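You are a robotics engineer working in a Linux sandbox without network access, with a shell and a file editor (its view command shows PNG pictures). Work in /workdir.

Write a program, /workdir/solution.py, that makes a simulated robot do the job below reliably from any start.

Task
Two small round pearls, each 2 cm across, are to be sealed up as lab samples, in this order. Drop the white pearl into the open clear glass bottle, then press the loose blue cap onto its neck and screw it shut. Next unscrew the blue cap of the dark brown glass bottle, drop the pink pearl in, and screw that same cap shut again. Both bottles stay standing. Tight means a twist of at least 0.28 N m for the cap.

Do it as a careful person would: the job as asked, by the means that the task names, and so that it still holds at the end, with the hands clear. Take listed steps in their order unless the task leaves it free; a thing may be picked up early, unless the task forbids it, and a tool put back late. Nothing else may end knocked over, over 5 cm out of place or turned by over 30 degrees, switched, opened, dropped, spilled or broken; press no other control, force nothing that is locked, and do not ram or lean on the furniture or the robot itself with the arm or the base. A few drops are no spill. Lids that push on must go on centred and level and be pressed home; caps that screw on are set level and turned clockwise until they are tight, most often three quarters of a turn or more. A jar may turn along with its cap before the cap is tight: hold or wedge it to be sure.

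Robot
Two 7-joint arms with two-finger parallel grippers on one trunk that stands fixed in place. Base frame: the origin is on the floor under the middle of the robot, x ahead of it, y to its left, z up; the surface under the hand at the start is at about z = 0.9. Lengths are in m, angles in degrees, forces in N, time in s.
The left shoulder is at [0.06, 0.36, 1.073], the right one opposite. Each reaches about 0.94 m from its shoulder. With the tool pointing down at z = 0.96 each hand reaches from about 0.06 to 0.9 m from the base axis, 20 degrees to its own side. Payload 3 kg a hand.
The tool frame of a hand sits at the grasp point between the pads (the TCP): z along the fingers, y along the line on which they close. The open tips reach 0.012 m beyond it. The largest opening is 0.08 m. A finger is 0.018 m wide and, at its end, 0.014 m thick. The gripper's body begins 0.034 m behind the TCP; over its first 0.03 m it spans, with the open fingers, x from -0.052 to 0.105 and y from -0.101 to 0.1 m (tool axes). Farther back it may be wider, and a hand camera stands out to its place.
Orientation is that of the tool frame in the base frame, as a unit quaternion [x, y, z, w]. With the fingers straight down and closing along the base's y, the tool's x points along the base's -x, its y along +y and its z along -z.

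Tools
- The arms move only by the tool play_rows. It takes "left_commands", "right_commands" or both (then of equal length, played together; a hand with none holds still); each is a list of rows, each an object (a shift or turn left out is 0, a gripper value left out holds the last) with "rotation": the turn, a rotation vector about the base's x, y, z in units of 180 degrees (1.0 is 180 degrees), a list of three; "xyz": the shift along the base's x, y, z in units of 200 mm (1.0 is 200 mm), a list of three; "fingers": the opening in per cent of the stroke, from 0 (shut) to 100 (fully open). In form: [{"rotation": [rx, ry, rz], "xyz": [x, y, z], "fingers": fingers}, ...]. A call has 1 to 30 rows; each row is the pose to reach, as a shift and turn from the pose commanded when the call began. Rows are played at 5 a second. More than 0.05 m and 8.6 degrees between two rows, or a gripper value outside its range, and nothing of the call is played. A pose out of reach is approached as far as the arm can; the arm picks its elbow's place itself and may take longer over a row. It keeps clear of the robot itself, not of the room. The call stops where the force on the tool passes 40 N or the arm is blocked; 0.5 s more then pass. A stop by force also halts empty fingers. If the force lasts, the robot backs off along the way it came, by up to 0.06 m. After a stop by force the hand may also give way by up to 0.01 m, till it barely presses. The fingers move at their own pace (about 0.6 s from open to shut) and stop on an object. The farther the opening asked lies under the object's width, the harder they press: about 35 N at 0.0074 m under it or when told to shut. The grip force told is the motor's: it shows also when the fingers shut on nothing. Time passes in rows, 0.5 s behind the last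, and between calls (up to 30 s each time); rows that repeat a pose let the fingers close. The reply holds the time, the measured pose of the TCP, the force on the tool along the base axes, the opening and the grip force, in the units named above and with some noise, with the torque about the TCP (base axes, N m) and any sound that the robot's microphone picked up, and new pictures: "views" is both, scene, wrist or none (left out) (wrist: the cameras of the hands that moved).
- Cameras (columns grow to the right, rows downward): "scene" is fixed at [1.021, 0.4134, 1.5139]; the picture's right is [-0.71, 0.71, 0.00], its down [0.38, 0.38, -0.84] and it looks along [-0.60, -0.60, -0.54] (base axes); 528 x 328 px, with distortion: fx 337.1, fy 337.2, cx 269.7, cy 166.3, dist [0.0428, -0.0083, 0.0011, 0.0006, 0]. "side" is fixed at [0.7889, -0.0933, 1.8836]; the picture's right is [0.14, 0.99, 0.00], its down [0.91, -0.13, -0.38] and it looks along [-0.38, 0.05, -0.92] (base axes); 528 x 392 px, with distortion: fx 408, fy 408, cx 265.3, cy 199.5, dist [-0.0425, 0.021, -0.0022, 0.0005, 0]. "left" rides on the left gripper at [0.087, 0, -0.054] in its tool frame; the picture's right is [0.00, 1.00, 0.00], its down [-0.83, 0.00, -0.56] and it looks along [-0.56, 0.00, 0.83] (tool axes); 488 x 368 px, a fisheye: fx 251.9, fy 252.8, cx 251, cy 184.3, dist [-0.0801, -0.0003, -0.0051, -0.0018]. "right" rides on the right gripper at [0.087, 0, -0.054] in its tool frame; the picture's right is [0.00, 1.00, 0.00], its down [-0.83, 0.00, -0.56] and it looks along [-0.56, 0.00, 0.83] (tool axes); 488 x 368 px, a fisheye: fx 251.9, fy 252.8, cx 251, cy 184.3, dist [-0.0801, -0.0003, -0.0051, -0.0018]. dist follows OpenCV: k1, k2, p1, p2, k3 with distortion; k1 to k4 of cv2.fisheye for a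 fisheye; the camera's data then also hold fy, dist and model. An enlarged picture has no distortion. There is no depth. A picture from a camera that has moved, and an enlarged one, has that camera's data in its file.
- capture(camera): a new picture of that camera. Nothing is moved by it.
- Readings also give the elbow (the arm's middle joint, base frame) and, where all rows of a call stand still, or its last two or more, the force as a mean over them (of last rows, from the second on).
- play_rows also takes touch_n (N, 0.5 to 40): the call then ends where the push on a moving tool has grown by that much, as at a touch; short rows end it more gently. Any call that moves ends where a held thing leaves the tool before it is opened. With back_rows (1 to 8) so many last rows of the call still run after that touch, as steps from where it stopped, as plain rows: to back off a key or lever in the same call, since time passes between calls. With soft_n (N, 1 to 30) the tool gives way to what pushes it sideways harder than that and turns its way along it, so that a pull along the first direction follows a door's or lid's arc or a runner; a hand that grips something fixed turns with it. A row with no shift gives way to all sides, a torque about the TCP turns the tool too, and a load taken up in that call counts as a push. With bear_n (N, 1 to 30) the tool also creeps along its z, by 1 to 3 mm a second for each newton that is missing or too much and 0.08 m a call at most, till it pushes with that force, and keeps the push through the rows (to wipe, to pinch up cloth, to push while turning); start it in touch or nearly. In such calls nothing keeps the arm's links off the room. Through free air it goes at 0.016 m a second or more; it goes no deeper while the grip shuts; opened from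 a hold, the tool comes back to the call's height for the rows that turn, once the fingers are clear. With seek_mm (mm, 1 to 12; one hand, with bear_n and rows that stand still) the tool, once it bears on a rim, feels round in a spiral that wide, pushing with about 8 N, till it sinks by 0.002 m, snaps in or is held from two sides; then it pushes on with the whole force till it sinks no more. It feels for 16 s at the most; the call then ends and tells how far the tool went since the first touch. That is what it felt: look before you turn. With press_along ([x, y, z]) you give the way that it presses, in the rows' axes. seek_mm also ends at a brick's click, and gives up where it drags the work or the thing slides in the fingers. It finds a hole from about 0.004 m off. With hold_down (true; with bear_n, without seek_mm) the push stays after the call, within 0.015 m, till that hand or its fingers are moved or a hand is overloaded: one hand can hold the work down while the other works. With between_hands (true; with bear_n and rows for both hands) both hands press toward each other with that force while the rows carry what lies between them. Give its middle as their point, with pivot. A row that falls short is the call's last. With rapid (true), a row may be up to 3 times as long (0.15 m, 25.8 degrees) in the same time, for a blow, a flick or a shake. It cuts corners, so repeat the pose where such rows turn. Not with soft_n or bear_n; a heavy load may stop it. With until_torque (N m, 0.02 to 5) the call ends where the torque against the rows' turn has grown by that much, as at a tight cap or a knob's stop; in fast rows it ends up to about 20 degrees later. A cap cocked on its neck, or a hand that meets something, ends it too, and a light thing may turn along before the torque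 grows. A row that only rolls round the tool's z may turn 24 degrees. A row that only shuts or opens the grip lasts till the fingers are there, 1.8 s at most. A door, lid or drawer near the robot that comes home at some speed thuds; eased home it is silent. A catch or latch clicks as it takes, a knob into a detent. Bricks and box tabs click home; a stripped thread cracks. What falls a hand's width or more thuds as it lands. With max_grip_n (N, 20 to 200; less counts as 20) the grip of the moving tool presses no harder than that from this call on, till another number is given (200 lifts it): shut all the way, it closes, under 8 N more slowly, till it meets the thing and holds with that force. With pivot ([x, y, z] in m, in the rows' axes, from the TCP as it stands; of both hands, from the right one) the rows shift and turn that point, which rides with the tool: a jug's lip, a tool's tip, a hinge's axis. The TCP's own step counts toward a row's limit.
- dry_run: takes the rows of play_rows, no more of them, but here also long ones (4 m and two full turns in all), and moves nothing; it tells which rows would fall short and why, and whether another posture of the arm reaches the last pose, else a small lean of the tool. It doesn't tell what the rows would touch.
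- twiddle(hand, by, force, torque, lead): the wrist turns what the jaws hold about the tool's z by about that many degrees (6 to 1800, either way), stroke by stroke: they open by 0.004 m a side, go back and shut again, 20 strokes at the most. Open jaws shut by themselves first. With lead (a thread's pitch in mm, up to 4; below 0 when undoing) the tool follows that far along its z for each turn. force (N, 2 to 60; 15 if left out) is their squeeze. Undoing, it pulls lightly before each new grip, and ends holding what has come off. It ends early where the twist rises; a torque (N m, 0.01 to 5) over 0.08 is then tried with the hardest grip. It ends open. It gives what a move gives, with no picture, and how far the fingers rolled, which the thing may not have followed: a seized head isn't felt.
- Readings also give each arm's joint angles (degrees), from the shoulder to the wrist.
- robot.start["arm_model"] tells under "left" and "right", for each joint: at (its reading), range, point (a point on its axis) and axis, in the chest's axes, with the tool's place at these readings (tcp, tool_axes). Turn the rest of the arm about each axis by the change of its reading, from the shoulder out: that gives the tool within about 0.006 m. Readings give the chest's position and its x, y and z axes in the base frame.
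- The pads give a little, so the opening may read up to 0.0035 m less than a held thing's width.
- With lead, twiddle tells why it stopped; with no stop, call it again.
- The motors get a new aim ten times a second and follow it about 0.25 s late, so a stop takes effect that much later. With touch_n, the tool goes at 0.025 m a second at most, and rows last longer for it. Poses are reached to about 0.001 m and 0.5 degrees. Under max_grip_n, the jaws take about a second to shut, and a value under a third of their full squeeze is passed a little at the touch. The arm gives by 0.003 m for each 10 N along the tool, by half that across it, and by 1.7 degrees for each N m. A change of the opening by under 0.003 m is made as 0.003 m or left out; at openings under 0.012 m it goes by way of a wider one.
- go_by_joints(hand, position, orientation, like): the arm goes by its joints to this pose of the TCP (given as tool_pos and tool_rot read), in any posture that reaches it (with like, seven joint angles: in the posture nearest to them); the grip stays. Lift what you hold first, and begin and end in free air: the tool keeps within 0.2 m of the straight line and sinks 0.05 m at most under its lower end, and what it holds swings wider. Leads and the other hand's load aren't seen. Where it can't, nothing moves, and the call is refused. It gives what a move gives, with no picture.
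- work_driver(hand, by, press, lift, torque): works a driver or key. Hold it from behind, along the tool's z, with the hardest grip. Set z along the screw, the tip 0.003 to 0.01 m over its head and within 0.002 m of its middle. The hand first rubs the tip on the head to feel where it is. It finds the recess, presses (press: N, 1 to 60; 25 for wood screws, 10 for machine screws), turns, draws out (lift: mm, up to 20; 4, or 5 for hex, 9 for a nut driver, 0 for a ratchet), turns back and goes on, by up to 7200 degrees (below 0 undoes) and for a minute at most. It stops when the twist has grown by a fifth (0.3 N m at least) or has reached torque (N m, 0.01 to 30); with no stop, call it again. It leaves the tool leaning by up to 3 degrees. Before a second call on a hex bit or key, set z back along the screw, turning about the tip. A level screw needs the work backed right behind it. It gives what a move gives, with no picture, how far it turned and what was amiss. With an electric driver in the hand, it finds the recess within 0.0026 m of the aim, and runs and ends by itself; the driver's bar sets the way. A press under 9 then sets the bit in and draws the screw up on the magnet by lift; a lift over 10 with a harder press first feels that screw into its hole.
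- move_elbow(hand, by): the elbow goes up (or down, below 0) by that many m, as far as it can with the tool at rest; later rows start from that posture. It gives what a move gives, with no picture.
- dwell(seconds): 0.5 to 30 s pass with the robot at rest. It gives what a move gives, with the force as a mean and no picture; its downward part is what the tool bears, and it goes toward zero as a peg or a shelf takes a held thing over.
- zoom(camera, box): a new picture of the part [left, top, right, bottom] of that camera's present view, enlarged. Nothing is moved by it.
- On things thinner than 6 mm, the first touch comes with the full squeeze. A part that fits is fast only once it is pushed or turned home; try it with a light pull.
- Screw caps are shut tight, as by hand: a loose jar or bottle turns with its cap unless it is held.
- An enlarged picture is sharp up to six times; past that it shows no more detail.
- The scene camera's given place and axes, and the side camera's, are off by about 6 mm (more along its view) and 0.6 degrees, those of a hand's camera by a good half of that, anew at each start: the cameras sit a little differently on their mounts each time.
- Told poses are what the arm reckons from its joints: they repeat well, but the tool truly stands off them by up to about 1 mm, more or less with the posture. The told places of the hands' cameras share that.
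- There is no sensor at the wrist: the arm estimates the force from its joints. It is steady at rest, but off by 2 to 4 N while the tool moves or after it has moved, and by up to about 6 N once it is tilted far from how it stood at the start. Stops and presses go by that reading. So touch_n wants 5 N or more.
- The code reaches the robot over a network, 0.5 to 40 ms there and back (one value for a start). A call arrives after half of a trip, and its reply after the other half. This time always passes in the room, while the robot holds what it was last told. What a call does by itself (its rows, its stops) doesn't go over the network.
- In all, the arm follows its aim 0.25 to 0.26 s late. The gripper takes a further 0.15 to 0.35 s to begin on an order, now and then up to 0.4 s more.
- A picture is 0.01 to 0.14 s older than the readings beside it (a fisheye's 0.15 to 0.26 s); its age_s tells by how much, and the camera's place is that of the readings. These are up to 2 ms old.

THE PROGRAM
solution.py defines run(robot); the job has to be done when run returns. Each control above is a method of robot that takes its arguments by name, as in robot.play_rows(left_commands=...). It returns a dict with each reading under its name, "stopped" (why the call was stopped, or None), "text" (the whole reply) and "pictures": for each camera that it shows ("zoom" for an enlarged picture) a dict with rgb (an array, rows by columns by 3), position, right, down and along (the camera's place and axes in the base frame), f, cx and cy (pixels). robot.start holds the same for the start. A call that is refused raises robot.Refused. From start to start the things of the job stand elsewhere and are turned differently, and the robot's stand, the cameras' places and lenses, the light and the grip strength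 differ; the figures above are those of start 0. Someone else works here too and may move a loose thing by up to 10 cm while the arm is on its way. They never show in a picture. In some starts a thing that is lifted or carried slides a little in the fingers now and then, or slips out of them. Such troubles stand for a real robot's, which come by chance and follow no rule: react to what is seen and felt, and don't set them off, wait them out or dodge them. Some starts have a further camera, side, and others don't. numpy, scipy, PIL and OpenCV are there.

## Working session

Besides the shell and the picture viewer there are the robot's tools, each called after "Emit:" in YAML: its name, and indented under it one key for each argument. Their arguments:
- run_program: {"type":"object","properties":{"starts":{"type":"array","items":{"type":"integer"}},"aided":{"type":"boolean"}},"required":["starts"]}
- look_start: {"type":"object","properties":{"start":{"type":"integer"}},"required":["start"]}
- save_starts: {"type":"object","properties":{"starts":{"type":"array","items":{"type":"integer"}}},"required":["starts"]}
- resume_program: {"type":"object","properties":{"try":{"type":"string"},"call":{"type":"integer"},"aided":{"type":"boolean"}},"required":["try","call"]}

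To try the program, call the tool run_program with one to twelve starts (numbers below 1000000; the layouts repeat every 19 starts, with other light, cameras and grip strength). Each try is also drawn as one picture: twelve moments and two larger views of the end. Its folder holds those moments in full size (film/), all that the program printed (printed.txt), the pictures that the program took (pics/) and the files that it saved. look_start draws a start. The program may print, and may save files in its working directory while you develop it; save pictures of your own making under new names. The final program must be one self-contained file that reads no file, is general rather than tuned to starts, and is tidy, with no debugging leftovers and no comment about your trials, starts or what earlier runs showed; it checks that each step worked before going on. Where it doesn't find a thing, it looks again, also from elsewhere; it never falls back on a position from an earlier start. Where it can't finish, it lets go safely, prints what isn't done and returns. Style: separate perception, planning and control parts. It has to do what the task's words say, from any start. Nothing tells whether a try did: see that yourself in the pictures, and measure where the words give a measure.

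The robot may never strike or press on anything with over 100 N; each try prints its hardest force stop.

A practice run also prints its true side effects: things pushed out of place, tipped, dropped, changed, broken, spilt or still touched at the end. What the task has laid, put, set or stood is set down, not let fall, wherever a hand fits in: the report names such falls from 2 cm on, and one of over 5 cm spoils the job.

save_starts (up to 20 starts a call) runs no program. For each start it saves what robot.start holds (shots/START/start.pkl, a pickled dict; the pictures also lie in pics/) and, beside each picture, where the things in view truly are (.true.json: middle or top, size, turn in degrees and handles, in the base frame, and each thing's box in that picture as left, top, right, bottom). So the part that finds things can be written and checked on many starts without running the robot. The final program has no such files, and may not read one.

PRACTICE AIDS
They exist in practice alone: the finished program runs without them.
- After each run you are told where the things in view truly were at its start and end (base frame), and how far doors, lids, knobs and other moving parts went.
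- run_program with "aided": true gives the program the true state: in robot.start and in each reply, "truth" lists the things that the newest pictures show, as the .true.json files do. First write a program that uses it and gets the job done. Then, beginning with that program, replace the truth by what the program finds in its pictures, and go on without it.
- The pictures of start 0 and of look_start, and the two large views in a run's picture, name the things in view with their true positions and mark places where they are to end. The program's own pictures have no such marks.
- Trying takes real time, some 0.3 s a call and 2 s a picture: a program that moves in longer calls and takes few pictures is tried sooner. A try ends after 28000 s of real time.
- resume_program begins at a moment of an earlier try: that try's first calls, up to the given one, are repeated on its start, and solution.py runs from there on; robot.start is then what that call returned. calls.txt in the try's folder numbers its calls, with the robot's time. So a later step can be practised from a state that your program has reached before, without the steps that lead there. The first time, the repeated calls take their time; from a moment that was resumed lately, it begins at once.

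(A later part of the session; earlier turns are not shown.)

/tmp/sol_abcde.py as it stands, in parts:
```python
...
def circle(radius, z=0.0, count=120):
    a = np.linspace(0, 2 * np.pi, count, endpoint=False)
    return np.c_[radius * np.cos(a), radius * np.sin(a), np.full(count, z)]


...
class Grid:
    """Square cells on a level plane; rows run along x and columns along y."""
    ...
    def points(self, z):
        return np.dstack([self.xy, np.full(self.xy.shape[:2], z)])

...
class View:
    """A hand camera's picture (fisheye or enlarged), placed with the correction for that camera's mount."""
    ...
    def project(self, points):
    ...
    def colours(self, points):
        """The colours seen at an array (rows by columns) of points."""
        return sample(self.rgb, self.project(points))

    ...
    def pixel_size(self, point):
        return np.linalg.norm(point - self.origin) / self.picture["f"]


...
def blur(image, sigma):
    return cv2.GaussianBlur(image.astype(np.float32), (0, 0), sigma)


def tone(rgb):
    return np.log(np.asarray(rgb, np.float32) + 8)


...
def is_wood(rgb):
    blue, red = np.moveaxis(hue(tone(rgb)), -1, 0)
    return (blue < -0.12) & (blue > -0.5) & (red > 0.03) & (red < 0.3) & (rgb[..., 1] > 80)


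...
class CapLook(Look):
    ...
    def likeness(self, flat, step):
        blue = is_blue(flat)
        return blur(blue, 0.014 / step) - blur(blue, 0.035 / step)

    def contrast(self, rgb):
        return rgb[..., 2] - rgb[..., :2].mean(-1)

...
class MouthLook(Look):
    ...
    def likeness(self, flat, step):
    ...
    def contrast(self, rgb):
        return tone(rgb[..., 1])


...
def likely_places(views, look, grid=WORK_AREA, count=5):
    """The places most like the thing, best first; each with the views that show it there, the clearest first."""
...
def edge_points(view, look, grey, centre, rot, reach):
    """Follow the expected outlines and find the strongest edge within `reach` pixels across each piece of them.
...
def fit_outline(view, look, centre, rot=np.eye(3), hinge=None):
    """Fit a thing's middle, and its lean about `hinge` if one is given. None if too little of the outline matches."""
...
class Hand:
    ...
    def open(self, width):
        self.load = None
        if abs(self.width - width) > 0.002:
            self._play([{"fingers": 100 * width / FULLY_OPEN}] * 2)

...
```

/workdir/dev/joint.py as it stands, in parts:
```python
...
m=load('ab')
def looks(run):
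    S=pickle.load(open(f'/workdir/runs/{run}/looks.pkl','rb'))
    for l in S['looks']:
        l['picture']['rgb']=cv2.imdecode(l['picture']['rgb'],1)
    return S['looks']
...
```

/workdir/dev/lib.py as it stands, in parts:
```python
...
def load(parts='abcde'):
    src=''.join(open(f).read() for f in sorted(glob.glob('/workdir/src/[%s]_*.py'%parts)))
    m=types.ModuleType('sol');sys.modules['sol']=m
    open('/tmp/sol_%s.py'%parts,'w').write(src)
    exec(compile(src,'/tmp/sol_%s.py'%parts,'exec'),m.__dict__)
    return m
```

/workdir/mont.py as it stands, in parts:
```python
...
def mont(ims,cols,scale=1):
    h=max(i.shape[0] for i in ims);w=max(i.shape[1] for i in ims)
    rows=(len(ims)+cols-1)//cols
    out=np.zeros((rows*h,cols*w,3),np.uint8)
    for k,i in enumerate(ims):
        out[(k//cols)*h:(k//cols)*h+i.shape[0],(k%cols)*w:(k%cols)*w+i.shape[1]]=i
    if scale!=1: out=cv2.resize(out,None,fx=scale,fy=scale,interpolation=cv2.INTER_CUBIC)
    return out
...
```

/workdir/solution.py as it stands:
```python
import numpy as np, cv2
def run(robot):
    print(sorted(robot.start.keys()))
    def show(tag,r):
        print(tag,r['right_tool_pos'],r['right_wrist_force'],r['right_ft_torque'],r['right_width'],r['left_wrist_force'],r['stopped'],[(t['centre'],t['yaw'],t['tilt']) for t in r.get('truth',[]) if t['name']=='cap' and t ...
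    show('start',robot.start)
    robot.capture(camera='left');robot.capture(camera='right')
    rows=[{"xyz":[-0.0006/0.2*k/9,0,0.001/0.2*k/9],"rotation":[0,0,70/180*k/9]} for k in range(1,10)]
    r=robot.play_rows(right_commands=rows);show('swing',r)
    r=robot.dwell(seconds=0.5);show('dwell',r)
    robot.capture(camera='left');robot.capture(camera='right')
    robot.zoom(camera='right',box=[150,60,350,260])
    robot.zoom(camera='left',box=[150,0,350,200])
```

```bash
cd /workdir && cut -c1-260 runs/008_start10/printed.txt; echo; cut -c1-260 runs/009_start10/printed.txt; cat runs/008_start10/solution.py | tail -32; grep -n "205\|206\|213" runs/015_start3/calls.txt | cut -c1-400; grep "^\[205\|^\[213" runs/015_start3/log.txt | cut -c150-500
```

```text
   truth lab bottle [0.543, -0.162, 0.968] -90.0 0
   truth cap [0.543, -0.162, 1.031] -4.0 0
yaw 140.0 1.0353 TzR 0.1 TzL -0.31 0.0472 0.0675 [('lab', [0.543, -0.162, 0.968], -90.0), ('cap', [0.543, -0.162, 1.031], -3.0)] None None
yaw 131.8 1.0353 TzR 0.14 TzL -0.31 0.0472 0.0675 [('lab', [0.543, -0.162, 0.968], -90.0), ('cap', [0.543, -0.162, 1.031], -12.0)] None None
yaw 123.9 1.0352 TzR 0.26 TzL -0.32 0.0472 0.0675 [('lab', [0.543, -0.162, 0.968], -90.0), ('cap', [0.543, -0.162, 1.031], -19.0)] None None
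yaw 115.8 1.0351 TzR 0.11 TzL -0.31 0.0472 0.0675 [('lab', [0.543, -0.162, 0.968], -90.0), ('cap', [0.543, -0.162, 1.031], -28.0)] None None
yaw 107.8 1.035 TzR 0.21 TzL -0.32 0.0472 0.0675 [('lab', [0.543, -0.162, 0.968], -90.0), ('cap', [0.543, -0.162, 1.031], -36.0)] None None
yaw 99.7 1.0349 TzR 0.28 TzL -0.33 0.0472 0.0675 [('lab', [0.543, -0.162, 0.968], -90.0), ('cap', [0.543, -0.162, 1.03], -44.0)] None None
yaw 91.8 1.0349 TzR 0.28 TzL -0.2 0.0472 0.0675 [('lab', [0.543, -0.162, 0.968], -90.0), ('cap', [0.543, -0.162, 1.03], -52.0)] None None
yaw 83.7 1.0348 TzR 0.21 TzL -0.19 0.0472 0.0675 [('lab', [0.543, -0.162, 0.968], -90.0), ('cap', [0.543, -0.162, 1.03], -60.0)] None None
yaw 75.7 1.0348 TzR 0.18 TzL -0.24 0.0472 0.0675 [('lab', [0.543, -0.162, 0.968], -90.0), ('cap', [0.543, -0.162, 1.03], -68.0)] None None
yaw 67.8 1.0352 TzR 0.14 TzL -0.25 0.0472 0.0675 [('lab', [0.543, -0.162, 0.969], -90.0), ('cap', [0.544, -0.162, 1.031], -76.0)] None None
yaw 140.1 1.0353 TzR 0.3 TzL -0.14 0.0468 0.0675 [('lab', [0.543, -0.162, 0.968], -90.0), ('cap', [0.543, -0.162, 1.03], -75.0)] None None
yaw 132.0 1.0352 TzR 0.31 TzL -0.21 0.0468 0.0675 [('lab', [0.543, -0.162, 0.968], -91.0), ('cap', [0.543, -0.162, 1.03], -83.0)] None None
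yaw 124.1 1.0351 TzR 0.2 TzL -0.21 0.0468 0.0675 [('lab', [0.543, -0.162, 0.968], -91.0), ('cap', [0.543, -0.162, 1.03], -91.0)] None None
yaw 115.9 1.035 TzR 0.13 TzL -0.2 0.0468 0.0675 [('lab', [0.543, -0.162, 0.968], -91.0), ('cap', [0.543, -0.162, 1.03], -100.0)] None None
yaw 108.2 1.0349 TzR 0.18 TzL -0.21 0.0468 0.0675 [('lab', [0.543, -0.162, 0.968], -91.0), ('cap', [0.543, -0.162, 1.03], -107.0)] None None
yaw 100.2 1.0348 TzR 0.26 TzL -0.19 0.0468 0.0675 [('lab', [0.543, -0.162, 0.968], -91.0), ('cap', [0.543, -0.162, 1.03], -115.0)] None None
yaw 92.1 1.0348 TzR 0.19 TzL -0.22 0.0468 0.0675 [('lab', [0.543, -0.162, 0.968], -90.0), ('cap', [0.544, -0.162, 1.03], -123.0)] None None
yaw 84.0 1.0347 TzR 0.16 TzL -0.2 0.0468 0.0675 [('lab', [0.543, -0.162, 0.968], -90.0), ('cap', [0.544, -0.162, 1.03], -131.0)] None None
yaw 76.2 1.0347 TzR 0.29 TzL -0.19 0.0468 0.0675 [('lab', [0.543, -0.162, 0.968], -90.0), ('cap', [0.543, -0.162, 1.03], -139.0)] None None
yaw 68.2 1.0347 TzR 0.27 TzL -0.19 0.0468 0.0675 [('lab', [0.543, -0.162, 0.968], -91.0), ('cap', [0.543, -0.162, 1.03], -147.0)] None None
yaw 139.8 1.0351 TzR 0.13 TzL -0.18 0.0464 0.0675 [('lab', [0.543, -0.162, 0.968], -90.0), ('cap', [0.543, -0.162, 1.029], -147.0)] None None
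yaw 131.6 1.035 TzR 0.15 TzL -0.18 0.0464 0.0675 [('lab', [0.543, -0.162, 0.968], -91.0), ('cap', [0.543, -0.162, 1.029], -155.0)] None None
yaw 123.7 1.0349 TzR 0.21 TzL -0.19 0.0464 0.0675 [('lab', [0.543, -0.162, 0.968], -91.0), ('cap', [0.543, -0.162, 1.029], -163.0)] None None
yaw 115.7 1.0349 TzR 0.21 TzL -0.16 0.0464 0.0675 [('lab', [0.543, -0.162, 0.968], -91.0), ('cap', [0.543, -0.162, 1.029], -171.0)] None None
yaw 108.0 1.0348 TzR 0.05 TzL -0.27 0.0464 0.0675 [('lab', [0.543, -0.162, 0.968], -91.0), ('cap', [0.543, -0.162, 1.029], -179.0)] None None
yaw 100.3 1.0347 TzR 0.54 TzL -0.47 0.0464 0.0675 [('lab', [0.543, -0.162, 0.968], -91.0), ('cap', [0.543, -0.162, 1.029], 174.0)] None None
yaw 92.4 1.0347 TzR 0.53 TzL -0.57 0.0464 0.0675 [('lab', [0.543, -0.162, 0.968], -91.0), ('cap', [0.543, -0.162, 1.029], 166.0)] None None
yaw 84.6 1.0347 TzR 0.62 TzL -0.67 0.0464 0.0675 [('lab', [0.543, -0.162, 0.968], -91.0), ('cap', [0.543, -0.161, 1.029], 158.0)] None None
yaw 77.9 1.0348 TzR 1.29 TzL -1.23 0.046 0.0675 [('lab', [0.543, -0.161, 0.968], -92.0), ('cap', [0.543, -0.161, 1.029], 157.0)] None None
yaw 69.7 1.0352 TzR 1.12 TzL -1.15 0.0468 0.0675 [('lab', [0.543, -0.162, 0.968], -92.0), ('cap', [0.543, -0.162, 1.029], 157.0)] None None
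yaw 139.8 1.0351 TzR 0.23 TzL -0.14 0.0468 0.0675 [('lab', [0.543, -0.162, 0.968], -91.0), ('cap', [0.543, -0.162, 1.029], 159.0)] None None
yaw 133.6 1.0352 TzR 1.18 TzL -1.16 0.046 0.0675 [('lab', [0.542, -0.161, 0.968], -93.0), ('cap', [0.542, -0.161, 1.029], 157.0)] None None
yaw 125.4 1.0353 TzR 0.98 TzL -1.04 0.0468 0.0675 [('lab', [0.542, -0.162, 0.968], -92.0), ('cap', [0.542, -0.161, 1.029], 157.0)] None None
yaw 117.7 1.0354 TzR 1.02 TzL -1.06 0.0472 0.0675 [('lab', [0.542, -0.161, 0.968], -92.0), ('cap', [0.543, -0.161, 1.029], 157.0)] None None
yaw 109.1 1.0354 TzR 0.78 TzL -0.66 0.046 0.0675 [('lab', [0.542, -0.161, 0.968], -92.0), ('cap', [0.543, -0.161, 1.029], 157.0)] None None
yaw 101.9 1.0352 TzR 1.3 TzL -1.09 0.0464 0.0675 [('lab', [0.542, -0.161, 0.968], -92.0), ('cap', [0.543, -0.161, 1.029], 157.0)] None None
yaw 93.5 1.0352 TzR 1.01 TzL -1.24 0.0472 0.0675 [('lab', [0.543, -0.161, 0.968], -92.0), ('cap', [0.543, -0.161, 1.029], 157.0)] None None
yaw 85.1 1.0352 TzR 0.8 TzL -0.85 0.0464 0.0675 [('lab', [0.543, -0.161, 0.968], -92.0), ('cap', [0.543, -0.161, 1.029], 157.0)] None None
yaw 78.2 1.0352 TzR 1.27 TzL -1.36 0.046 0.0675 [('lab', [0.543, -0.161, 0.968], -93.0), ('cap', [0.543, -0.161, 1.029], 157.0)] None None
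yaw 69.6 1.0354 TzR 1.2 TzL -1.07 0.0468 0.0675 [('lab', [0.543, -0.161, 0.968], -92.0), ('cap', [0.543, -0.161, 1.029], 157.0)] None None

rows l 1.9 [0.5674, 0.27, 1.1198] yaw -0.0 F [0.1, 1.5, -1.7] T [-0.06, 0.14, 0.06] w 0.0651 g 0.0 q [10, -8, 0, 120, 0, 68, 10] {}
rows l 3.4 [0.5668, 0.2701, 1.0347] yaw -0.0 F [0.2, 0.9, -1.2] T [-0.08, 0.2, 0.07] w 0.0651 g 0.2 q [10, -3, 0, 128, 0, 55, 10] {}
rows l 4.9 [0.5672, 0.2704, 1.0358] yaw -0.0 F [0.0, 0.8, 0.2] T [-0.07, 0.15, 0.03] w 0.0468 g 28.3 q [10, -3, 0, 128, 0, 55, 10] {}
yaw -0.0 1.0357 F 15.2 TzL -0.01 TzR 0.0 0.0468 0.08 [('lab', [0.567, 0.27, 0.968], 93.0), ('cap', [0.567, 0.27, 1.029], 93.0)] None None
yaw 5.7 1.0359 F 14.0 TzL 0.06 TzR 0.01 0.0468 0.08 [('lab', [0.567, 0.268, 0.968], 98.0), ('cap', [0.567, 0.268, 1.029], 98.0)] None None
yaw 11.9 1.0356 F 13.1 TzL -0.11 TzR 0.0 0.0468 0.08 [('lab', [0.568, 0.268, 0.968], 105.0), ('cap', [0.568, 0.268, 1.029], 105.0)] None None
yaw 18.1 1.0357 F 14.8 TzL 0.08 TzR -0.02 0.0468 0.08 [('lab', [0.568, 0.27, 0.968], 111.0), ('cap', [0.568, 0.27, 1.029], 111.0)] None None
yaw 23.8 1.0357 F 13.4 TzL 0.11 TzR -0.03 0.0468 0.08 [('lab', [0.568, 0.27, 0.968], 116.0), ('cap', [0.568, 0.27, 1.029], 117.0)] None None
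yaw 18.1 1.0357 F 15.1 TzL 0.19 TzR -0.02 0.0468 0.08 [('lab', [0.568, 0.27, 0.968], 111.0), ('cap', [0.568, 0.27, 1.029], 111.0)] None None
yaw 12.1 1.0357 F 14.2 TzL 0.11 TzR -0.01 0.0468 0.08 [('lab', [0.568, 0.269, 0.968], 105.0), ('cap', [0.568, 0.269, 1.029], 105.0)] None None
yaw 6.3 1.0357 F 14.7 TzL 0.16 TzR -0.01 0.0468 0.08 [('lab', [0.568, 0.269, 0.968], 99.0), ('cap', [0.568, 0.269, 1.029], 99.0)] None None
yaw 0.2 1.0357 F 14.1 TzL 0.19 TzR -0.01 0.0468 0.08 [('lab', [0.568, 0.269, 0.968], 93.0), ('cap', [0.568, 0.269, 1.029], 93.0)] None None
yaw 0.1 1.0356 F 1.0 TzL 0.07 TzR -0.01 0.0468 0.08 [('lab', [0.567, 0.269, 0.968], 93.0), ('cap', [0.567, 0.269, 1.029], 93.0)] None None
hold posture [ 29.  44.  23.  90. 134.  39.  19.] 0.9207606286772102
[ 20.  15.  29. 103. 122.  32.  43.]
joints r 23.0 [0.5479, 0.1986, 1.1832] yaw -105.1 F [2.2, 1.0, 0.5] T [-0.27, -0.2, 0.41] w 0.08 g 0.1 q [22, 15, 26, 103, 123, 32, 44] {}
rows r 25.1 [0.5472, 0.1989, 0.9635] yaw -104.9 F [0.4, 0.4, 1.7] T [-0.09, -0.21, 0.24] w 0.08 g 0.1 q [21, 35, 25, 106, 134, 46, 17] {}
   truth lab bottle [0.567, 0.27, 0.968] 93.0 0
   truth cap [0.567, 0.27, 1.029] 93.0 0
rows r 28.4 [0.5656, 0.266, 0.9569] yaw -105.0 F [2.8, 1.5, 1.8] T [-0.25, -0.13, 0.45] w 0.08 g 0.1 q [27, 45, 25, 90, 133, 38, 18] {}
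rows r 29.1 [0.5669, 0.2661, 0.9584] yaw -105.0 F [1.6, 2.1, 0.9] T [-0.15, -0.22, 0.27] w 0.08 g 0.0 q [27, 45, 25, 90, 133, 38, 18] {}
rows r 30.8 [0.5668, 0.266, 0.9585] yaw -105.0 F [2.0, 2.5, 1.1] T [-0.17, -0.23, 0.3] w 0.0679 g 28.0 q [27, 45, 25, 90, 133, 38, 18] {}
   truth lab bottle [0.569, 0.269, 0.968] 92.0 0
   truth cap [0.569, 0.269, 1.029] 92.0 0
rows l 35.0 [0.5669, 0.27, 1.1503] yaw -140.2 F [0.2, 0.1, -0.2] T [0.07, 0.13, 0.05] w 0.0647 g 0.1 q [20, -8, -9, 116, -2, 72, -129] {}
rows l 36.7 [0.5674, 0.2705, 1.0341] yaw -140.0 F [1.9, 0.4, -0.9] T [0.1, 0.2, -0.02] w 0.0647 g 0.1 q [19, -3, -9, 128, -1, 55, -130] {}
rows l 38.7 [0.5677, 0.2701, 1.0343] yaw -140.1 F [4.4, -1.7, -0.2] T [0.05, 0.3, -0.02] w 0.046 g 27.9 q [19, -3, -9, 128, -1, 55, -130] {}
   truth lab bottle [0.568, 0.269, 0.968] 92.0 0
   truth cap [0.568, 0.27, 1.029] 92.0 0
yaw -130.5 1.0344 F -1.0 TzL -0.43 TzR 0.67 0.046 0.0679 [('lab', [0.568, 0.269, 0.968], 93.0), ('cap', [0.568, 0.27, 1.029], 102.0)] None None
yaw -120.1 1.0345 F -1.3 TzL -0.15 TzR 0.51 0.046 0.0679 [('lab', [0.568, 0.27, 0.968], 93.0), ('cap', [0.568, 0.27, 1.029], 112.0)] None None
yaw -109.8 1.0346 F 0.8 TzL 0.04 TzR 0.34 0.046 0.0679 [('lab', [0.568, 0.27, 0.968], 92.0), ('cap', [0.568, 0.27, 1.029], 122.0)] None None
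yaw -99.8 1.0347 F -0.5 TzL 0.01 TzR 0.21 0.046 0.0679 [('lab', [0.568, 0.27, 0.968], 92.0), ('cap', [0.568, 0.27, 1.029], 132.0)] None None
yaw -90.2 1.0348 F -1.2 TzL 0.03 TzR 0.18 0.046 0.0679 [('lab', [0.568, 0.27, 0.968], 92.0), ('cap', [0.567, 0.27, 1.029], 142.0)] None None
yaw -80.2 1.0349 F -1.1 TzL 0.03 TzR 0.29 0.046 0.0679 [('lab', [0.568, 0.27, 0.968], 92.0), ('cap', [0.568, 0.27, 1.029], 152.0)] None None
yaw -69.8 1.035 F -0.6 TzL -0.05 TzR 0.25 0.046 0.0679 [('lab', [0.568, 0.27, 0.968], 92.0), ('cap', [0.567, 0.27, 1.03], 162.0)] None None
yaw -70.5 1.0359 F 1.3 TzL -0.01 TzR 0.35 0.0464 0.0679 [('lab', [0.568, 0.27, 0.968], 92.0), ('cap', [0.567, 0.27, 1.03], -128.0)] None None
yaw -70.5 1.0359 F -2.9 TzL -0.01 TzR 0.34 0.0464 0.0679 [('lab', [0.568, 0.27, 0.968], 92.0), ('cap', [0.567, 0.27, 1.03], -128.0)] None None
yaw -70.5 1.0359 F 0.7 TzL -0.01 TzR 0.33 0.0464 0.0679 [('lab', [0.568, 0.27, 0.968], 92.0), ('cap', [0.567, 0.27, 1.03], -128.0)] None None
yaw -70.0 1.0365 F -0.6 TzL -0.06 TzR 0.45 0.0472 0.0679 [('lab', [0.568, 0.27, 0.968], 92.0), ('cap', [0.568, 0.27, 1.031], -58.0)] None None
yaw -70.0 1.0367 F -3.7 TzL 0.06 TzR 0.36 0.0472 0.0679 [('lab', [0.568, 0.27, 0.968], 92.0), ('cap', [0.567, 0.27, 1.031], -58.0)] None None
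yaw -70.0 1.0365 F -1.4 TzL 0.07 TzR 0.31 0.0472 0.0679 [('lab', [0.568, 0.27, 0.968], 92.0), ('cap', [0.567, 0.27, 1.031], -58.0)] None None
yaw -70.0 1.0389 F 1.8 TzL 0.07 TzR 0.39 0.0464 0.0679 [('lab', [0.568, 0.269, 0.968], 92.0), ('cap', [0.567, 0.27, 1.032], 11.0)] None None
yaw -70.0 1.0389 F -0.9 TzL 0.11 TzR 0.47 0.0464 0.0679 [('lab', [0.568, 0.27, 0.968], 92.0), ('cap', [0.567, 0.27, 1.032], 11.0)] None None
yaw -70.0 1.0389 F 3.8 TzL 0.03 TzR 0.43 0.0464 0.0679 [('lab', [0.568, 0.27, 0.968], 92.0), ('cap', [0.567, 0.27, 1.032], 11.0)] None None
yaw -70.0 1.0369 F 0.1 TzL -0.01 TzR 0.5 0.0464 0.0675 [('lab', [0.568, 0.27, 0.968], 92.0), ('cap', [0.567, 0.27, 1.033], 81.0)] None None
yaw -70.0 1.0374 F -3.0 TzL -0.01 TzR 0.39 0.0464 0.0675 [('lab', [0.567, 0.27, 0.969], 92.0), ('cap', [0.567, 0.27, 1.033], 81.0)] None None
yaw -69.9 1.0372 F 1.5 TzL -0.01 TzR 0.47 0.0464 0.0675 [('lab', [0.568, 0.27, 0.968], 92.0), ('cap', [0.567, 0.271, 1.033], 81.0)] None None
yaw -70.0 1.0391 F 0.4 TzL 0.04 TzR 0.27 0.0468 0.0675 [('lab', [0.568, 0.269, 0.968], 92.0), ('cap', [0.568, 0.27, 1.034], 152.0)] None None
yaw -70.0 1.0392 F -3.8 TzL 0.03 TzR 0.26 0.0468 0.0675 [('lab', [0.568, 0.27, 0.968], 92.0), ('cap', [0.567, 0.27, 1.034], 152.0)] None None
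yaw -70.0 1.0391 F 0.7 TzL 0.04 TzR 0.2 0.0468 0.0675 [('lab', [0.568, 0.27, 0.968], 92.0), ('cap', [0.567, 0.27, 1.034], 152.0)] None None
yaw -69.9 1.0389 F 0.5 TzL 0.06 TzR 0.05 0.0468 0.0675 [('lab', [0.568, 0.269, 0.968], 92.0), ('cap', [0.568, 0.271, 1.034], -139.0)] None None
yaw -69.9 1.0397 F -0.8 TzL 0.01 TzR 0.23 0.0468 0.0675 [('lab', [0.568, 0.27, 0.968], 92.0), ('cap', [0.567, 0.271, 1.035], -139.0)] None None
yaw -70.0 1.0699 F -1.4 TzL 0.03 TzR 0.2 0.0468 0.0675 [('lab', [0.57, 0.269, 0.968], 92.0), ('cap', [0.566, 0.271, 1.065], -139.0)] None None
   truth lab bottle [0.57, 0.269, 0.968] 92.0 1
   truth cap [0.566, 0.271, 1.065] -139.0 1
   truth lab bottle [0.57, 0.269, 0.968] 92.0 1
   truth cap [0.566, 0.271, 1.065] -139.0 1
   truth lab bottle [0.569, 0.269, 0.968] 92.0 1
   truth cap [0.566, 0.271, 1.105] -139.0 1
        if fingers is not None:
            for r in rows: r['fingers']=fingers/0.08*100
        return s.note('rows',s.r.play_rows(**{h+'_commands':rows},**kw),['left','right'] if both else [h])
    def grip(s,h,w,**kw): return s.by(h,fingers=w,hold=2,**kw)
    def zoomat(s,c,p,half=60):
        pic=s.r.capture(camera=c)['pictures'][c]
        d=np.array(p)-pic['position'];P=np.array([[[d@pic['right'],d@pic['down'],d@pic['along']]]])
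        import cv2
        K=np.array([[pic['f'],0,pic['cx']],[0,pic['fy'],pic['cy']],[0,0,1]])
        if pic['model']=='fisheye': u,v=cv2.fisheye.projectPoints(P,np.zeros(3),np.zeros(3),K,pic['dist'])[0].ravel()
        else: u,v=cv2.projectPoints(P,np.zeros(3),np.zeros(3),K,pic['dist'])[0].ravel()
        H,W=pic['rgb'].shape[:2]
        r=s.r.zoom(camera=c,box=[int(max(0,u-half)),int(max(0,v-half)),int(min(W,u+half)),int(min(H,v+half))])
        for t in r.get('truth',[]):
            if t['name'] in('cap','lab bottle') and 'centre' in t and np.linalg.norm(np.array(t['centre'])[:2]-p[:2])<0.06: print('   truth',t['name'],t['centre'],t['yaw'],t['tilt'])
        return r['pictures']['zoom']
def run(robot):
    x=X(robot)
    C=np.array([0.5445,-0.161]); c3=np.r_[C,1.03]
    x.zoomat('scene',c3,40)
    x.note=lambda tag,r,hs:(x.last.update(r),r)[1]
    def line(r):
        R=x.pose('right')[1]
        T=[(t['name'][:3],t['centre'],t['yaw']) for t in r.get('truth',[]) if t['name'] in('cap','lab bottle') and 'centre' in t and np.linalg.norm(np.array(t['centre'])[:2]-C)<0.06]
        print('yaw %.1f'%np.degrees(np.arctan2(-R[0,1],R[1,1])),r['right_tool_pos'][2],'TzR',r['right_ft_torque'][2],'TzL',r['left_ft_torque'][2],r['right_width'],r['left_width'],T,r.get('heard'),r['stopped'])
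    for k in range(4):
        x.grip('right',0.056)
        x.move('right',np.r_[x.pose('right')[0][:2],1.035],down(140),ang=20)
        line(x.grip('right',0,max_grip_n=200))
        for j in range(9):
            r=x.by('right',rv=(0,0,-8),ang=4); line(r)
            if r['right_ft_torque'][2]>1.5: return
179:179 205.8 s play_rows
180:180 206.8 s dwell
205:205 260.1 s play_rows
206:206 261.1 s dwell
213:213 268.7 s play_rows
0.6}  STOP stopped in row 10 (right hand): the torque grew by the amount asked; the commanded pose is now the measured one 
e': 0.6}  STOP stopped in row 3 (right hand): the torque grew by the amount asked; the commanded pose is now the measured one 
```

```bash
cd /workdir/dev && cat joint.py | head -30; cat lib.py; cat ../mont.py; python3 - <<'E'
import pickle,cv2,numpy as np
for run in ('015_start1','015_start3'):
    st=pickle.load(open(f'/workdir/runs/{run}/looks.pkl','rb'))
    for i,l in enumerate(st['looks']):
        if l['look'] in('cap','inhand','inside_white','white'):
            t=l['truth']
            print(run,i,l['call'],l['look'],'%.2f'%np.linalg.norm(l['origin'][:2]-l['expected'][:2]),round(l['origin'][2],3),None if l['found'] is None else 'ok',t and (t['centre'],t['tilt']))
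E
```

```text
import pickle,numpy as np,sys,cv2
sys.path.insert(0,'/workdir/dev')
from lib import load
from scipy.optimize import least_squares
m=load('ab')
def looks(run):
    S=pickle.load(open(f'/workdir/runs/{run}/looks.pkl','rb'))
    for l in S['looks']:
        l['picture']['rgb']=cv2.imdecode(l['picture']['rgb'],1)
    return S['looks']
if __name__=='__main__':
    L=looks(sys.argv[1])
    H={'mouth':1.036,'capped':1.029,'cap':0.913,'white':0.906,'pink':0.906}
    D=[]
    mounts={}
    for i,l in enumerate(L):
        if l['found'] is None or l['truth'] is None: continue
        f=l['found'][0] if l['look']=='inhand' else l['found']
        t=np.array(l['truth']['centre'],float)
        if l['look']=='mouth': t[2]=1.036
        if np.linalg.norm(t-f)>0.06 or l['truth']['tilt']>2: continue
        p=l['picture']
        ray=l['axes']@(f-l['origin'])
        told=np.array([p[a] for a in('right','down','along')])
        sh=told@(l['origin']-np.array(p['position']))
        D.append((i,l,t,ray,sh))
    # which hand: by mount key / position
    for i,l,t,ray,sh in D:
        pos=l['picture']['position']
        l['hand']=0 if (pos[1]>0.1 or abs(sh[0]+0.0011)<0.0002) else 1
import types,sys,glob
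def load(parts='abcde'):
    src=''.join(open(f).read() for f in sorted(glob.glob('/workdir/src/[%s]_*.py'%parts)))
    m=types.ModuleType('sol');sys.modules['sol']=m
    open('/tmp/sol_%s.py'%parts,'w').write(src)
    exec(compile(src,'/tmp/sol_%s.py'%parts,'exec'),m.__dict__)
    return m
import sys,pickle,numpy as np,cv2
def mont(ims,cols,scale=1):
    h=max(i.shape[0] for i in ims);w=max(i.shape[1] for i in ims)
    rows=(len(ims)+cols-1)//cols
    out=np.zeros((rows*h,cols*w,3),np.uint8)
    for k,i in enumerate(ims):
        out[(k//cols)*h:(k//cols)*h+i.shape[0],(k%cols)*w:(k%cols)*w+i.shape[1]]=i
    if scale!=1: out=cv2.resize(out,None,fx=scale,fy=scale,interpolation=cv2.INTER_CUBIC)
    return out
if __name__=='__main__':
    for cam in ['scene','left','right']:
        for j,rng in enumerate([range(0,9),range(9,19)]):
            ims=[pickle.load(open(f'shots/{i}/start.pkl','rb'))['pictures'][cam]['rgb'][:,:,::-1] for i in rng]
            cv2.imwrite(f'view/{cam}{j}.png',mont(ims,3))
015_start1 2 9 cap 0.74 1.377 ok ([0.544, 0.147, 1.029], 0)
015_start1 3 10 white 0.19 1.376 None ([0.552, -0.287, 0.906], 0)
015_start1 4 11 white 0.70 1.377 ok ([0.552, -0.287, 0.906], 0)
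015_start1 20 63 cap 0.34 1.376 ok ([0.544, 0.147, 1.029], 0)
015_start1 21 64 white 0.19 1.376 None ([0.552, -0.287, 0.906], 0)
015_start1 22 65 white 0.70 1.379 ok ([0.552, -0.287, 0.906], 0)
015_start1 24 70 white 0.09 1.17 ok ([0.552, -0.287, 0.906], 0)
015_start1 25 73 white 0.09 1.008 ok ([0.552, -0.287, 0.906], 0)
015_start1 28 91 inside_white 0.00 1.17 ok ([0.645, 0.084, 0.911], 0)
015_start1 31 99 cap 0.34 1.376 ok ([0.544, 0.147, 1.029], 0)
015_start1 37 122 cap 0.34 1.376 ok ([0.544, 0.147, 1.029], 0)
015_start1 41 137 cap 0.09 1.17 ok ([0.71, -0.27, 0.913], 0)
015_start1 42 140 cap 0.09 1.027 ok ([0.71, -0.27, 0.913], 0)
015_start1 45 161 cap 0.23 1.376 ok ([0.597, -0.293, 0.913], 180)
015_start1 49 177 cap 0.09 1.17 ok ([0.597, -0.293, 0.913], 180)
015_start1 50 180 cap 0.09 1.027 ok ([0.597, -0.293, 0.913], 180)
015_start1 52 190 inhand 0.09 1.119 ok ([0.635, -0.02, 1.061], 180)
015_start1 53 203 inhand 0.09 1.027 ok ([0.721, -0.17, 0.97], 180)
015_start1 56 223 cap 0.40 1.377 ok ([0.544, 0.147, 1.029], 0)
015_start1 60 238 cap 0.09 1.17 ok ([0.72, -0.17, 0.913], 180)
015_start1 61 241 cap 0.09 1.027 ok ([0.72, -0.17, 0.913], 180)
015_start1 63 252 inhand 0.09 1.12 ok ([0.63, -0.021, 1.061], 180)
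015_start1 64 261 inhand 0.09 1.027 ok ([0.601, -0.201, 0.968], 179)
015_start1 67 281 cap 0.63 1.379 ok ([0.544, 0.147, 1.029], 0)
015_start1 71 296 cap 0.09 1.17 ok ([0.6, -0.201, 0.913], 180)
015_start1 72 299 cap 0.09 1.027 ok ([0.6, -0.201, 0.913], 180)
015_start1 74 309 inhand 0.09 1.119 ok ([0.629, -0.021, 1.061], 179)
015_start1 75 322 inhand 0.09 1.027 ok ([0.719, -0.169, 0.968], 180)
015_start1 78 342 cap 0.40 1.376 ok ([0.544, 0.147, 1.029], 0)
015_start1 82 357 cap 0.09 1.17 ok ([0.719, -0.169, 0.913], 180)
015_start1 83 360 cap 0.09 1.027 ok ([0.719, -0.169, 0.913], 180)
015_start1 85 370 inhand 0.09 1.12 ok ([0.628, -0.023, 1.062], 179)
015_start1 86 381 inhand 0.09 1.026 ok ([0.601, -0.2, 0.968], 179)
015_start1 89 401 cap 0.29 1.376 ok ([0.544, 0.147, 1.029], 0)
015_start1 93 416 cap 0.09 1.17 ok ([0.6, -0.2, 0.913], 180)
015_start1 94 419 cap 0.09 1.026 ok ([0.6, -0.2, 0.913], 180)
015_start1 96 429 inhand 0.09 1.12 ok ([0.629, -0.023, 1.062], 180)
015_start1 97 442 inhand 0.09 1.026 ok ([0.718, -0.169, 0.969], 180)
015_start3 2 9 cap 0.36 1.376 ok ([0.625, 0.354, 1.029], 0)
015_start3 3 10 white 0.55 1.377 ok ([0.605, -0.115, 0.906], 0)
015_start3 17 52 cap 0.36 1.377 ok ([0.625, 0.354, 1.029], 0)
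015_start3 18 53 white 0.35 1.377 ok ([0.605, -0.115, 0.906], 0)
015_start3 28 81 cap 0.36 1.376 ok ([0.625, 0.354, 1.029], 0)
015_start3 29 82 white 0.35 1.376 ok ([0.605, -0.115, 0.906], 0)
015_start3 31 87 white 0.09 1.169 ok ([0.605, -0.115, 0.906], 0)
015_start3 32 90 white 0.08 1.009 ok ([0.605, -0.115, 0.906], 0)
015_start3 35 107 inside_white 0.00 1.169 ok ([0.57, -0.409, 0.911], 0)
015_start3 38 115 cap 0.36 1.377 ok ([0.625, 0.354, 1.029], 0)
015_start3 42 121 cap 0.36 1.377 ok ([0.625, 0.354, 1.029], 0)
015_start3 46 138 cap 0.09 1.169 ok ([0.71, -0.22, 0.913], 0)
015_start3 47 141 cap 0.09 1.027 ok ([0.71, -0.22, 0.913], 0)
015_start3 49 153 inhand 0.09 1.12 ok ([0.569, -0.397, 1.062], 0)
```

```bash
cd /workdir/dev && python3 - <<'E'
import sys;sys.path.insert(0,'..')
from joint import looks
from mont import mont
import cv2
A=looks('015_start1');B=looks('015_start3')
ims=[A[i] for i in (41,42,49,50,52,3,4,28)]+[B[i] for i in (35,46,47,49)]
print([i['picture']['rgb'].shape for i in ims])
cv2.imwrite('../view/a.png',mont([cv2.resize(i['picture']['rgb'][:,:,::-1],(400,400)) for i in ims],4))
E
```

```text
[(488, 488, 3), (488, 488, 3), (488, 488, 3), (488, 488, 3), (488, 488, 3), (488, 488, 3), (488, 488, 3), (488, 488, 3), (488, 488, 3), (488, 488, 3), (488, 488, 3), (488, 488, 3)]
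```

View /workdir/view/a.png

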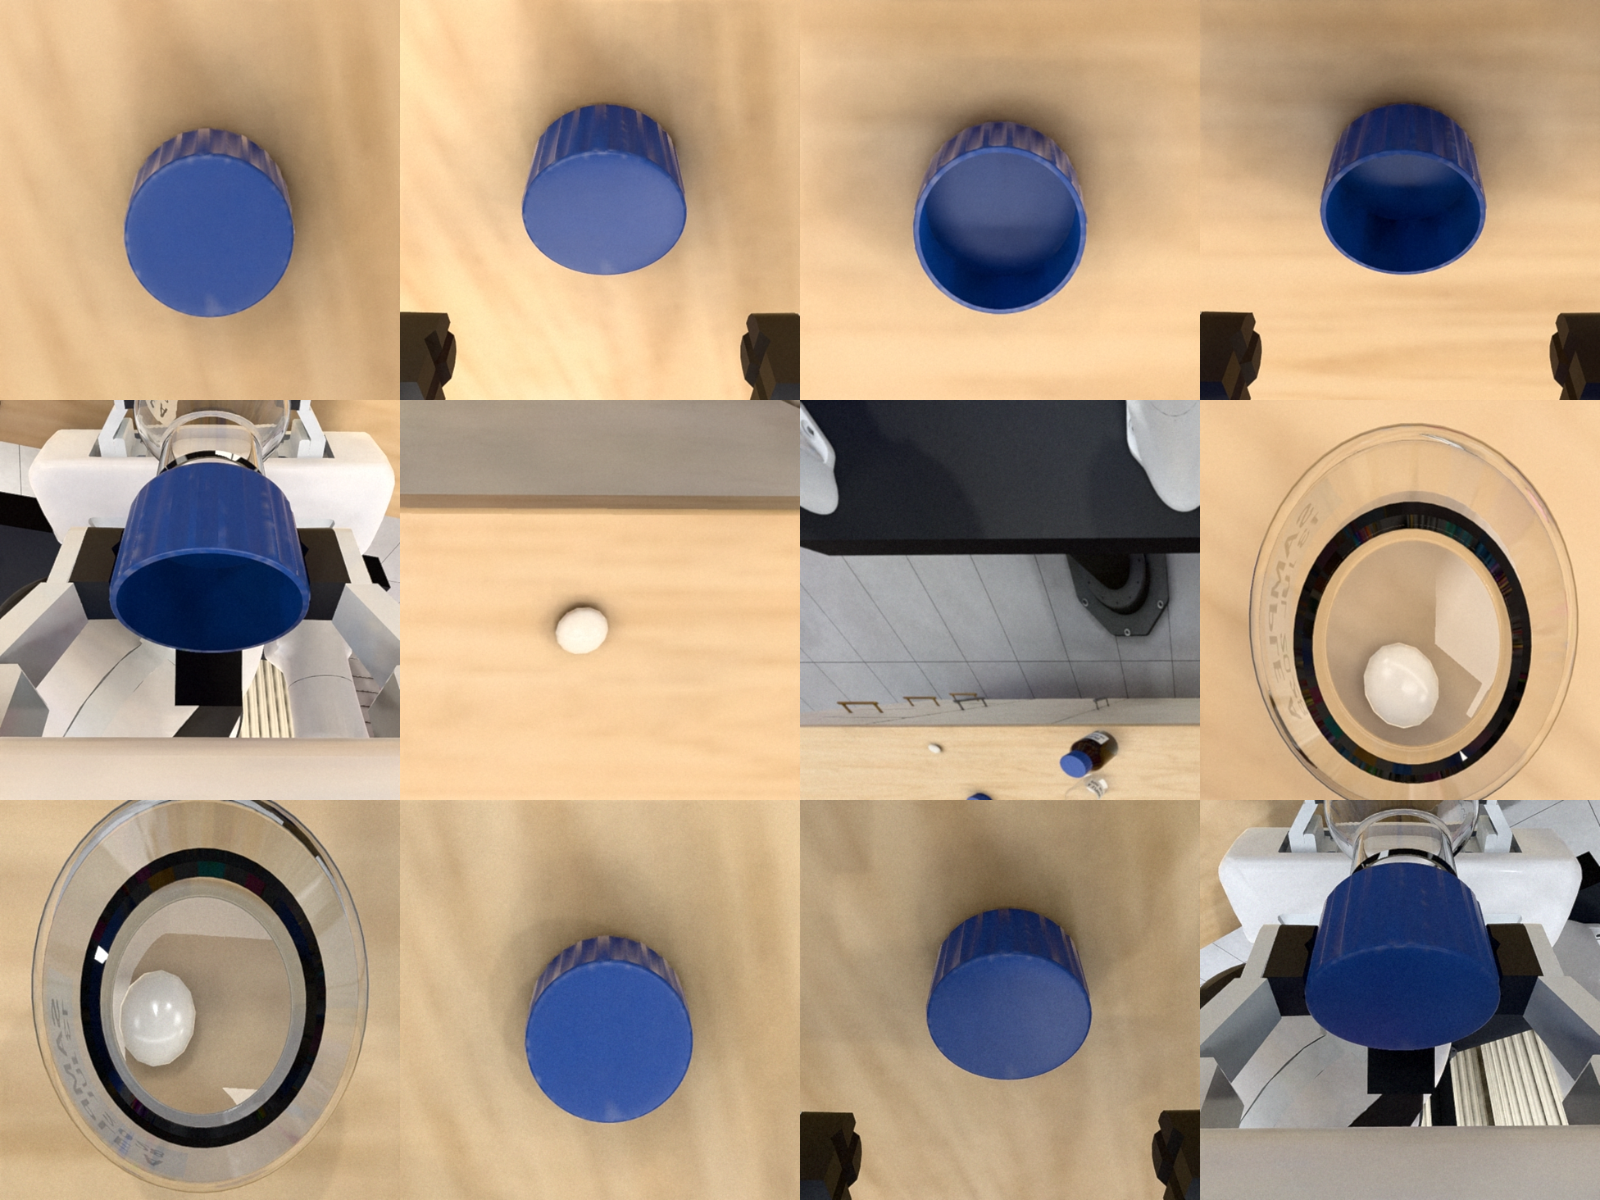

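```bash
cd /workdir/dev && python3 - <<'E'
from joint import looks,m
import numpy as np
A=looks('015_start1');B=looks('015_start3')
for l in [A[3],A[21],A[4],A[24],A[25],B[3],B[18],B[31],B[32]]:
    v=m.View(l['picture'],np.zeros(6));v.origin=l['origin'];v.axes=l['axes']
    look=m.WHITE_PEARL;e=l['expected']
    grid=m.Grid(e[:2]-.06,e[:2]+.06,0.001)
    pl=m.likely_places([v],look,grid,3)
    mx=look.likeness(v.colours(grid.points(look.height)),grid.step).max()
    f=m.fit_outline(v,look,pl[0][0] if pl else e)
    c=f[0] if f else e
    inside=v.colours(c+np.array([m.circle(r*m.PEARL_RADIUS) for r in (0.2,0.4,0.6)])).reshape(-1,3)
    around=v.colours(c+np.array([m.circle(r*m.PEARL_RADIUS) for r in (1.4,1.8)])).reshape(-1,3)
    ch=np.median(m.tone(inside),0)-np.median(m.tone(around),0)
    print(len(pl),round(mx,2),f and f[0].round(4),np.median(inside,0).round(),np.median(around,0).round(),m.is_wood(around).mean(),m.hue(ch).round(2),ch[1].round(2))
E
```

```text
1 0.82 None [253. 240. 220.] [242. 203. 157.] 1.0 [ 0.17 -0.12] 0.16
1 0.82 None [254. 240. 221.] [238. 199. 153.] 1.0 [ 0.17 -0.12] 0.18
1 0.57 [ 0.5556 -0.3289  0.8754] [239. 234. 223.] [221. 194. 156.] 0.9875 [ 0.16 -0.11] 0.18
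1 0.78 [ 0.551  -0.2868  0.9107] [246. 231. 213.] [218. 181. 139.] 1.0 [ 0.17 -0.12] 0.24
1 0.67 [ 0.5512 -0.287   0.9085] [219. 206. 191.] [203. 169. 132.] 0.9916666666666667 [ 0.16 -0.12] 0.19
1 0.8 [ 0.6153 -0.1234  0.8951] [234. 230. 226.] [192. 165. 129.] 0.9125 [ 0.22 -0.13] 0.32
1 0.85 [ 0.6027 -0.1228  0.9125] [234. 230. 220.] [200. 170. 132.] 1.0 [ 0.21 -0.14] 0.29
1 0.92 [ 0.6049 -0.116   0.9093] [229. 225. 218.] [193. 166. 127.] 1.0 [ 0.22 -0.13] 0.29
1 0.8 [ 0.6041 -0.1155  0.908 ] [164. 160. 156.] [160. 137. 107.] 0.9125 [ 0.2  -0.13] 0.15
```

```bash
cd /workdir/dev && python3 - <<'E'
from joint import looks,m
import numpy as np
A=looks('015_start1');B=looks('015_start3')
for l in [A[3],A[21],A[4],A[24],A[25],B[3],B[18],B[31],B[32]]+[x for x in B if x['look']=='pink']+[x for x in A if x['look']=='pink'][:3]:
    v=m.View(l['picture'],np.zeros(6));v.origin=l['origin'];v.axes=l['axes']
    look=m.WHITE_PEARL if l['look']=='white' else m.PINK_PEARL;e=l['expected']
    grid=m.Grid(e[:2]-.06,e[:2]+.06,0.001)
    pl=m.likely_places([v],look,grid,3)
    out=[]
    grey=m.blur(look.contrast(v.rgb),1.0)
    for le in (0.04,0.03,0.02,0.015):
        look.least_edge=le
        f=m.fit_outline(v,look,pl[0][0])
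        n=len(m.edge_points(v,look,grey,f[0] if f else pl[0][0],np.eye(3),8)[0])
        out.append((n,f and round(1000*(f[0][2]-look.height),1)))
    print(l['look'],'px %.2f'%(1000*v.pixel_size(e)),out)
E
```

```text
white px 0.40 [(72, None), (72, None), (72, None), (72, None)]
white px 0.40 [(72, None), (72, None), (72, None), (72, None)]
white px 3.68 [(72, np.float64(-30.9)), (72, np.float64(-30.9)), (72, np.float64(-30.9)), (72, np.float64(-30.9))]
white px 0.20 [(72, np.float64(4.4)), (72, np.float64(4.4)), (72, np.float64(4.4)), (72, np.float64(4.4))]
white px 0.17 [(72, np.float64(2.2)), (72, np.float64(2.2)), (72, np.float64(2.2)), (72, np.float64(2.2))]
white px 1.44 [(72, np.float64(-11.2)), (72, np.float64(-11.2)), (72, np.float64(-11.2)), (72, np.float64(-11.2))]
white px 0.60 [(72, np.float64(6.3)), (72, np.float64(6.3)), (72, np.float64(6.3)), (72, np.float64(6.3))]
white px 0.21 [(72, np.float64(3.1)), (72, np.float64(3.1)), (72, np.float64(3.1)), (72, np.float64(3.1))]
white px 0.17 [(72, np.float64(1.7)), (72, np.float64(1.7)), (72, np.float64(1.7)), (72, np.float64(1.7))]
pink px 0.42 [(72, np.float64(2.2)), (72, np.float64(2.2)), (72, np.float64(2.2)), (72, np.float64(2.2))]
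pink px 0.42 [(72, np.float64(1.8)), (72, np.float64(1.8)), (72, np.float64(1.8)), (72, np.float64(1.8))]
pink px 0.42 [(72, np.float64(3.7)), (72, np.float64(3.7)), (72, np.float64(3.7)), (72, np.float64(3.7))]
pink px 0.42 [(72, np.float64(0.9)), (72, np.float64(0.9)), (72, np.float64(0.9)), (72, np.float64(0.9))]
pink px 0.42 [(72, np.float64(4.4)), (72, np.float64(4.4)), (72, np.float64(4.4)), (72, np.float64(4.4))]
pink px 0.54 [(57, None), (63, np.float64(148.3)), (71, np.float64(148.9)), (71, np.float64(149.1))]
pink px 0.54 [(57, None), (63, None), (72, np.float64(147.4)), (72, None)]
pink px 0.54 [(56, None), (68, None), (72, np.float64(145.4)), (72, np.float64(145.4))]
pink px 0.54 [(58, None), (59, None), (71, None), (72, None)]
pink px 0.95 [(72, np.float64(-6.1)), (72, np.float64(-6.1)), (72, np.float64(-6.1)), (72, np.float64(-6.1))]
pink px 0.68 [(72, np.float64(-21.7)), (72, np.float64(-21.7)), (72, np.float64(-21.7)), (72, np.float64(-21.7))]
pink px 0.95 [(72, np.float64(-9.6)), (72, np.float64(-9.6)), (72, np.float64(-9.6)), (72, np.float64(-9.6))]
```

```bash
cd /workdir/dev && python3 - <<'E'
from joint import looks,m
import numpy as np,sys,cv2
sys.path.insert(0,'..')
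from mont import mont
A=looks('015_start1');B=looks('015_start3')
ims=[]
for l in [A[3],A[24],A[25],B[31]]+[x for x in B if x['look']=='pink'][3:7]:
    v=m.View(l['picture'],np.zeros(6));v.origin=l['origin'];v.axes=l['axes']
    look=m.WHITE_PEARL if l['look']=='white' else m.PINK_PEARL;e=l['expected']
    grid=m.Grid(e[:2]-.06,e[:2]+.06,0.001)
    pl=m.likely_places([v],look,grid,3)
    look.least_share=0.2
    f=m.fit_outline(v,look,pl[0][0])
    grey=m.blur(look.contrast(v.rgb),1.0)
    mod,nor,ed=m.edge_points(v,look,grey,f[0],np.eye(3),4)
    r=((v.project(f[0]+mod)*nor).sum(1)-ed)*v.pixel_size(e)*1000
    print(l['call'],l['look'],e.round(3),l['truth']['centre'],np.percentile(abs(r),[50,70,85,95]).round(2))
    ims.append(cv2.resize(l['picture']['rgb'][:,:,::-1],(400,400)))
cv2.imwrite('../view/a.png',mont(ims,4))
E
```

```text
10 white [ 0.552 -0.288  0.906] [0.552, -0.287, 0.906] [0.36 0.52 0.61 0.73]
70 white [ 0.553 -0.289  0.906] [0.552, -0.287, 0.906] [0.43 0.51 0.56 0.66]
73 white [ 0.552 -0.286  0.906] [0.552, -0.287, 0.906] [0.26 0.37 0.47 0.55]
87 white [ 0.606 -0.118  0.906] [0.605, -0.115, 0.906] [0.38 0.49 0.54 0.58]
116 pink [0.652 0.248 0.906] [0.651, 0.25, 0.906] [0.25 0.36 0.62 0.88]
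122 pink [0.652 0.248 0.906] [0.651, 0.25, 0.906] [0.31 0.43 0.53 0.62]
260 pink [ 0.842 -0.194  0.906] [0.565, -0.411, 0.911] [0.28 0.47 0.81 1.73]
265 pink [ 0.842 -0.196  0.906] [0.565, -0.411, 0.911] [0.34 0.42 0.9  1.65]
```

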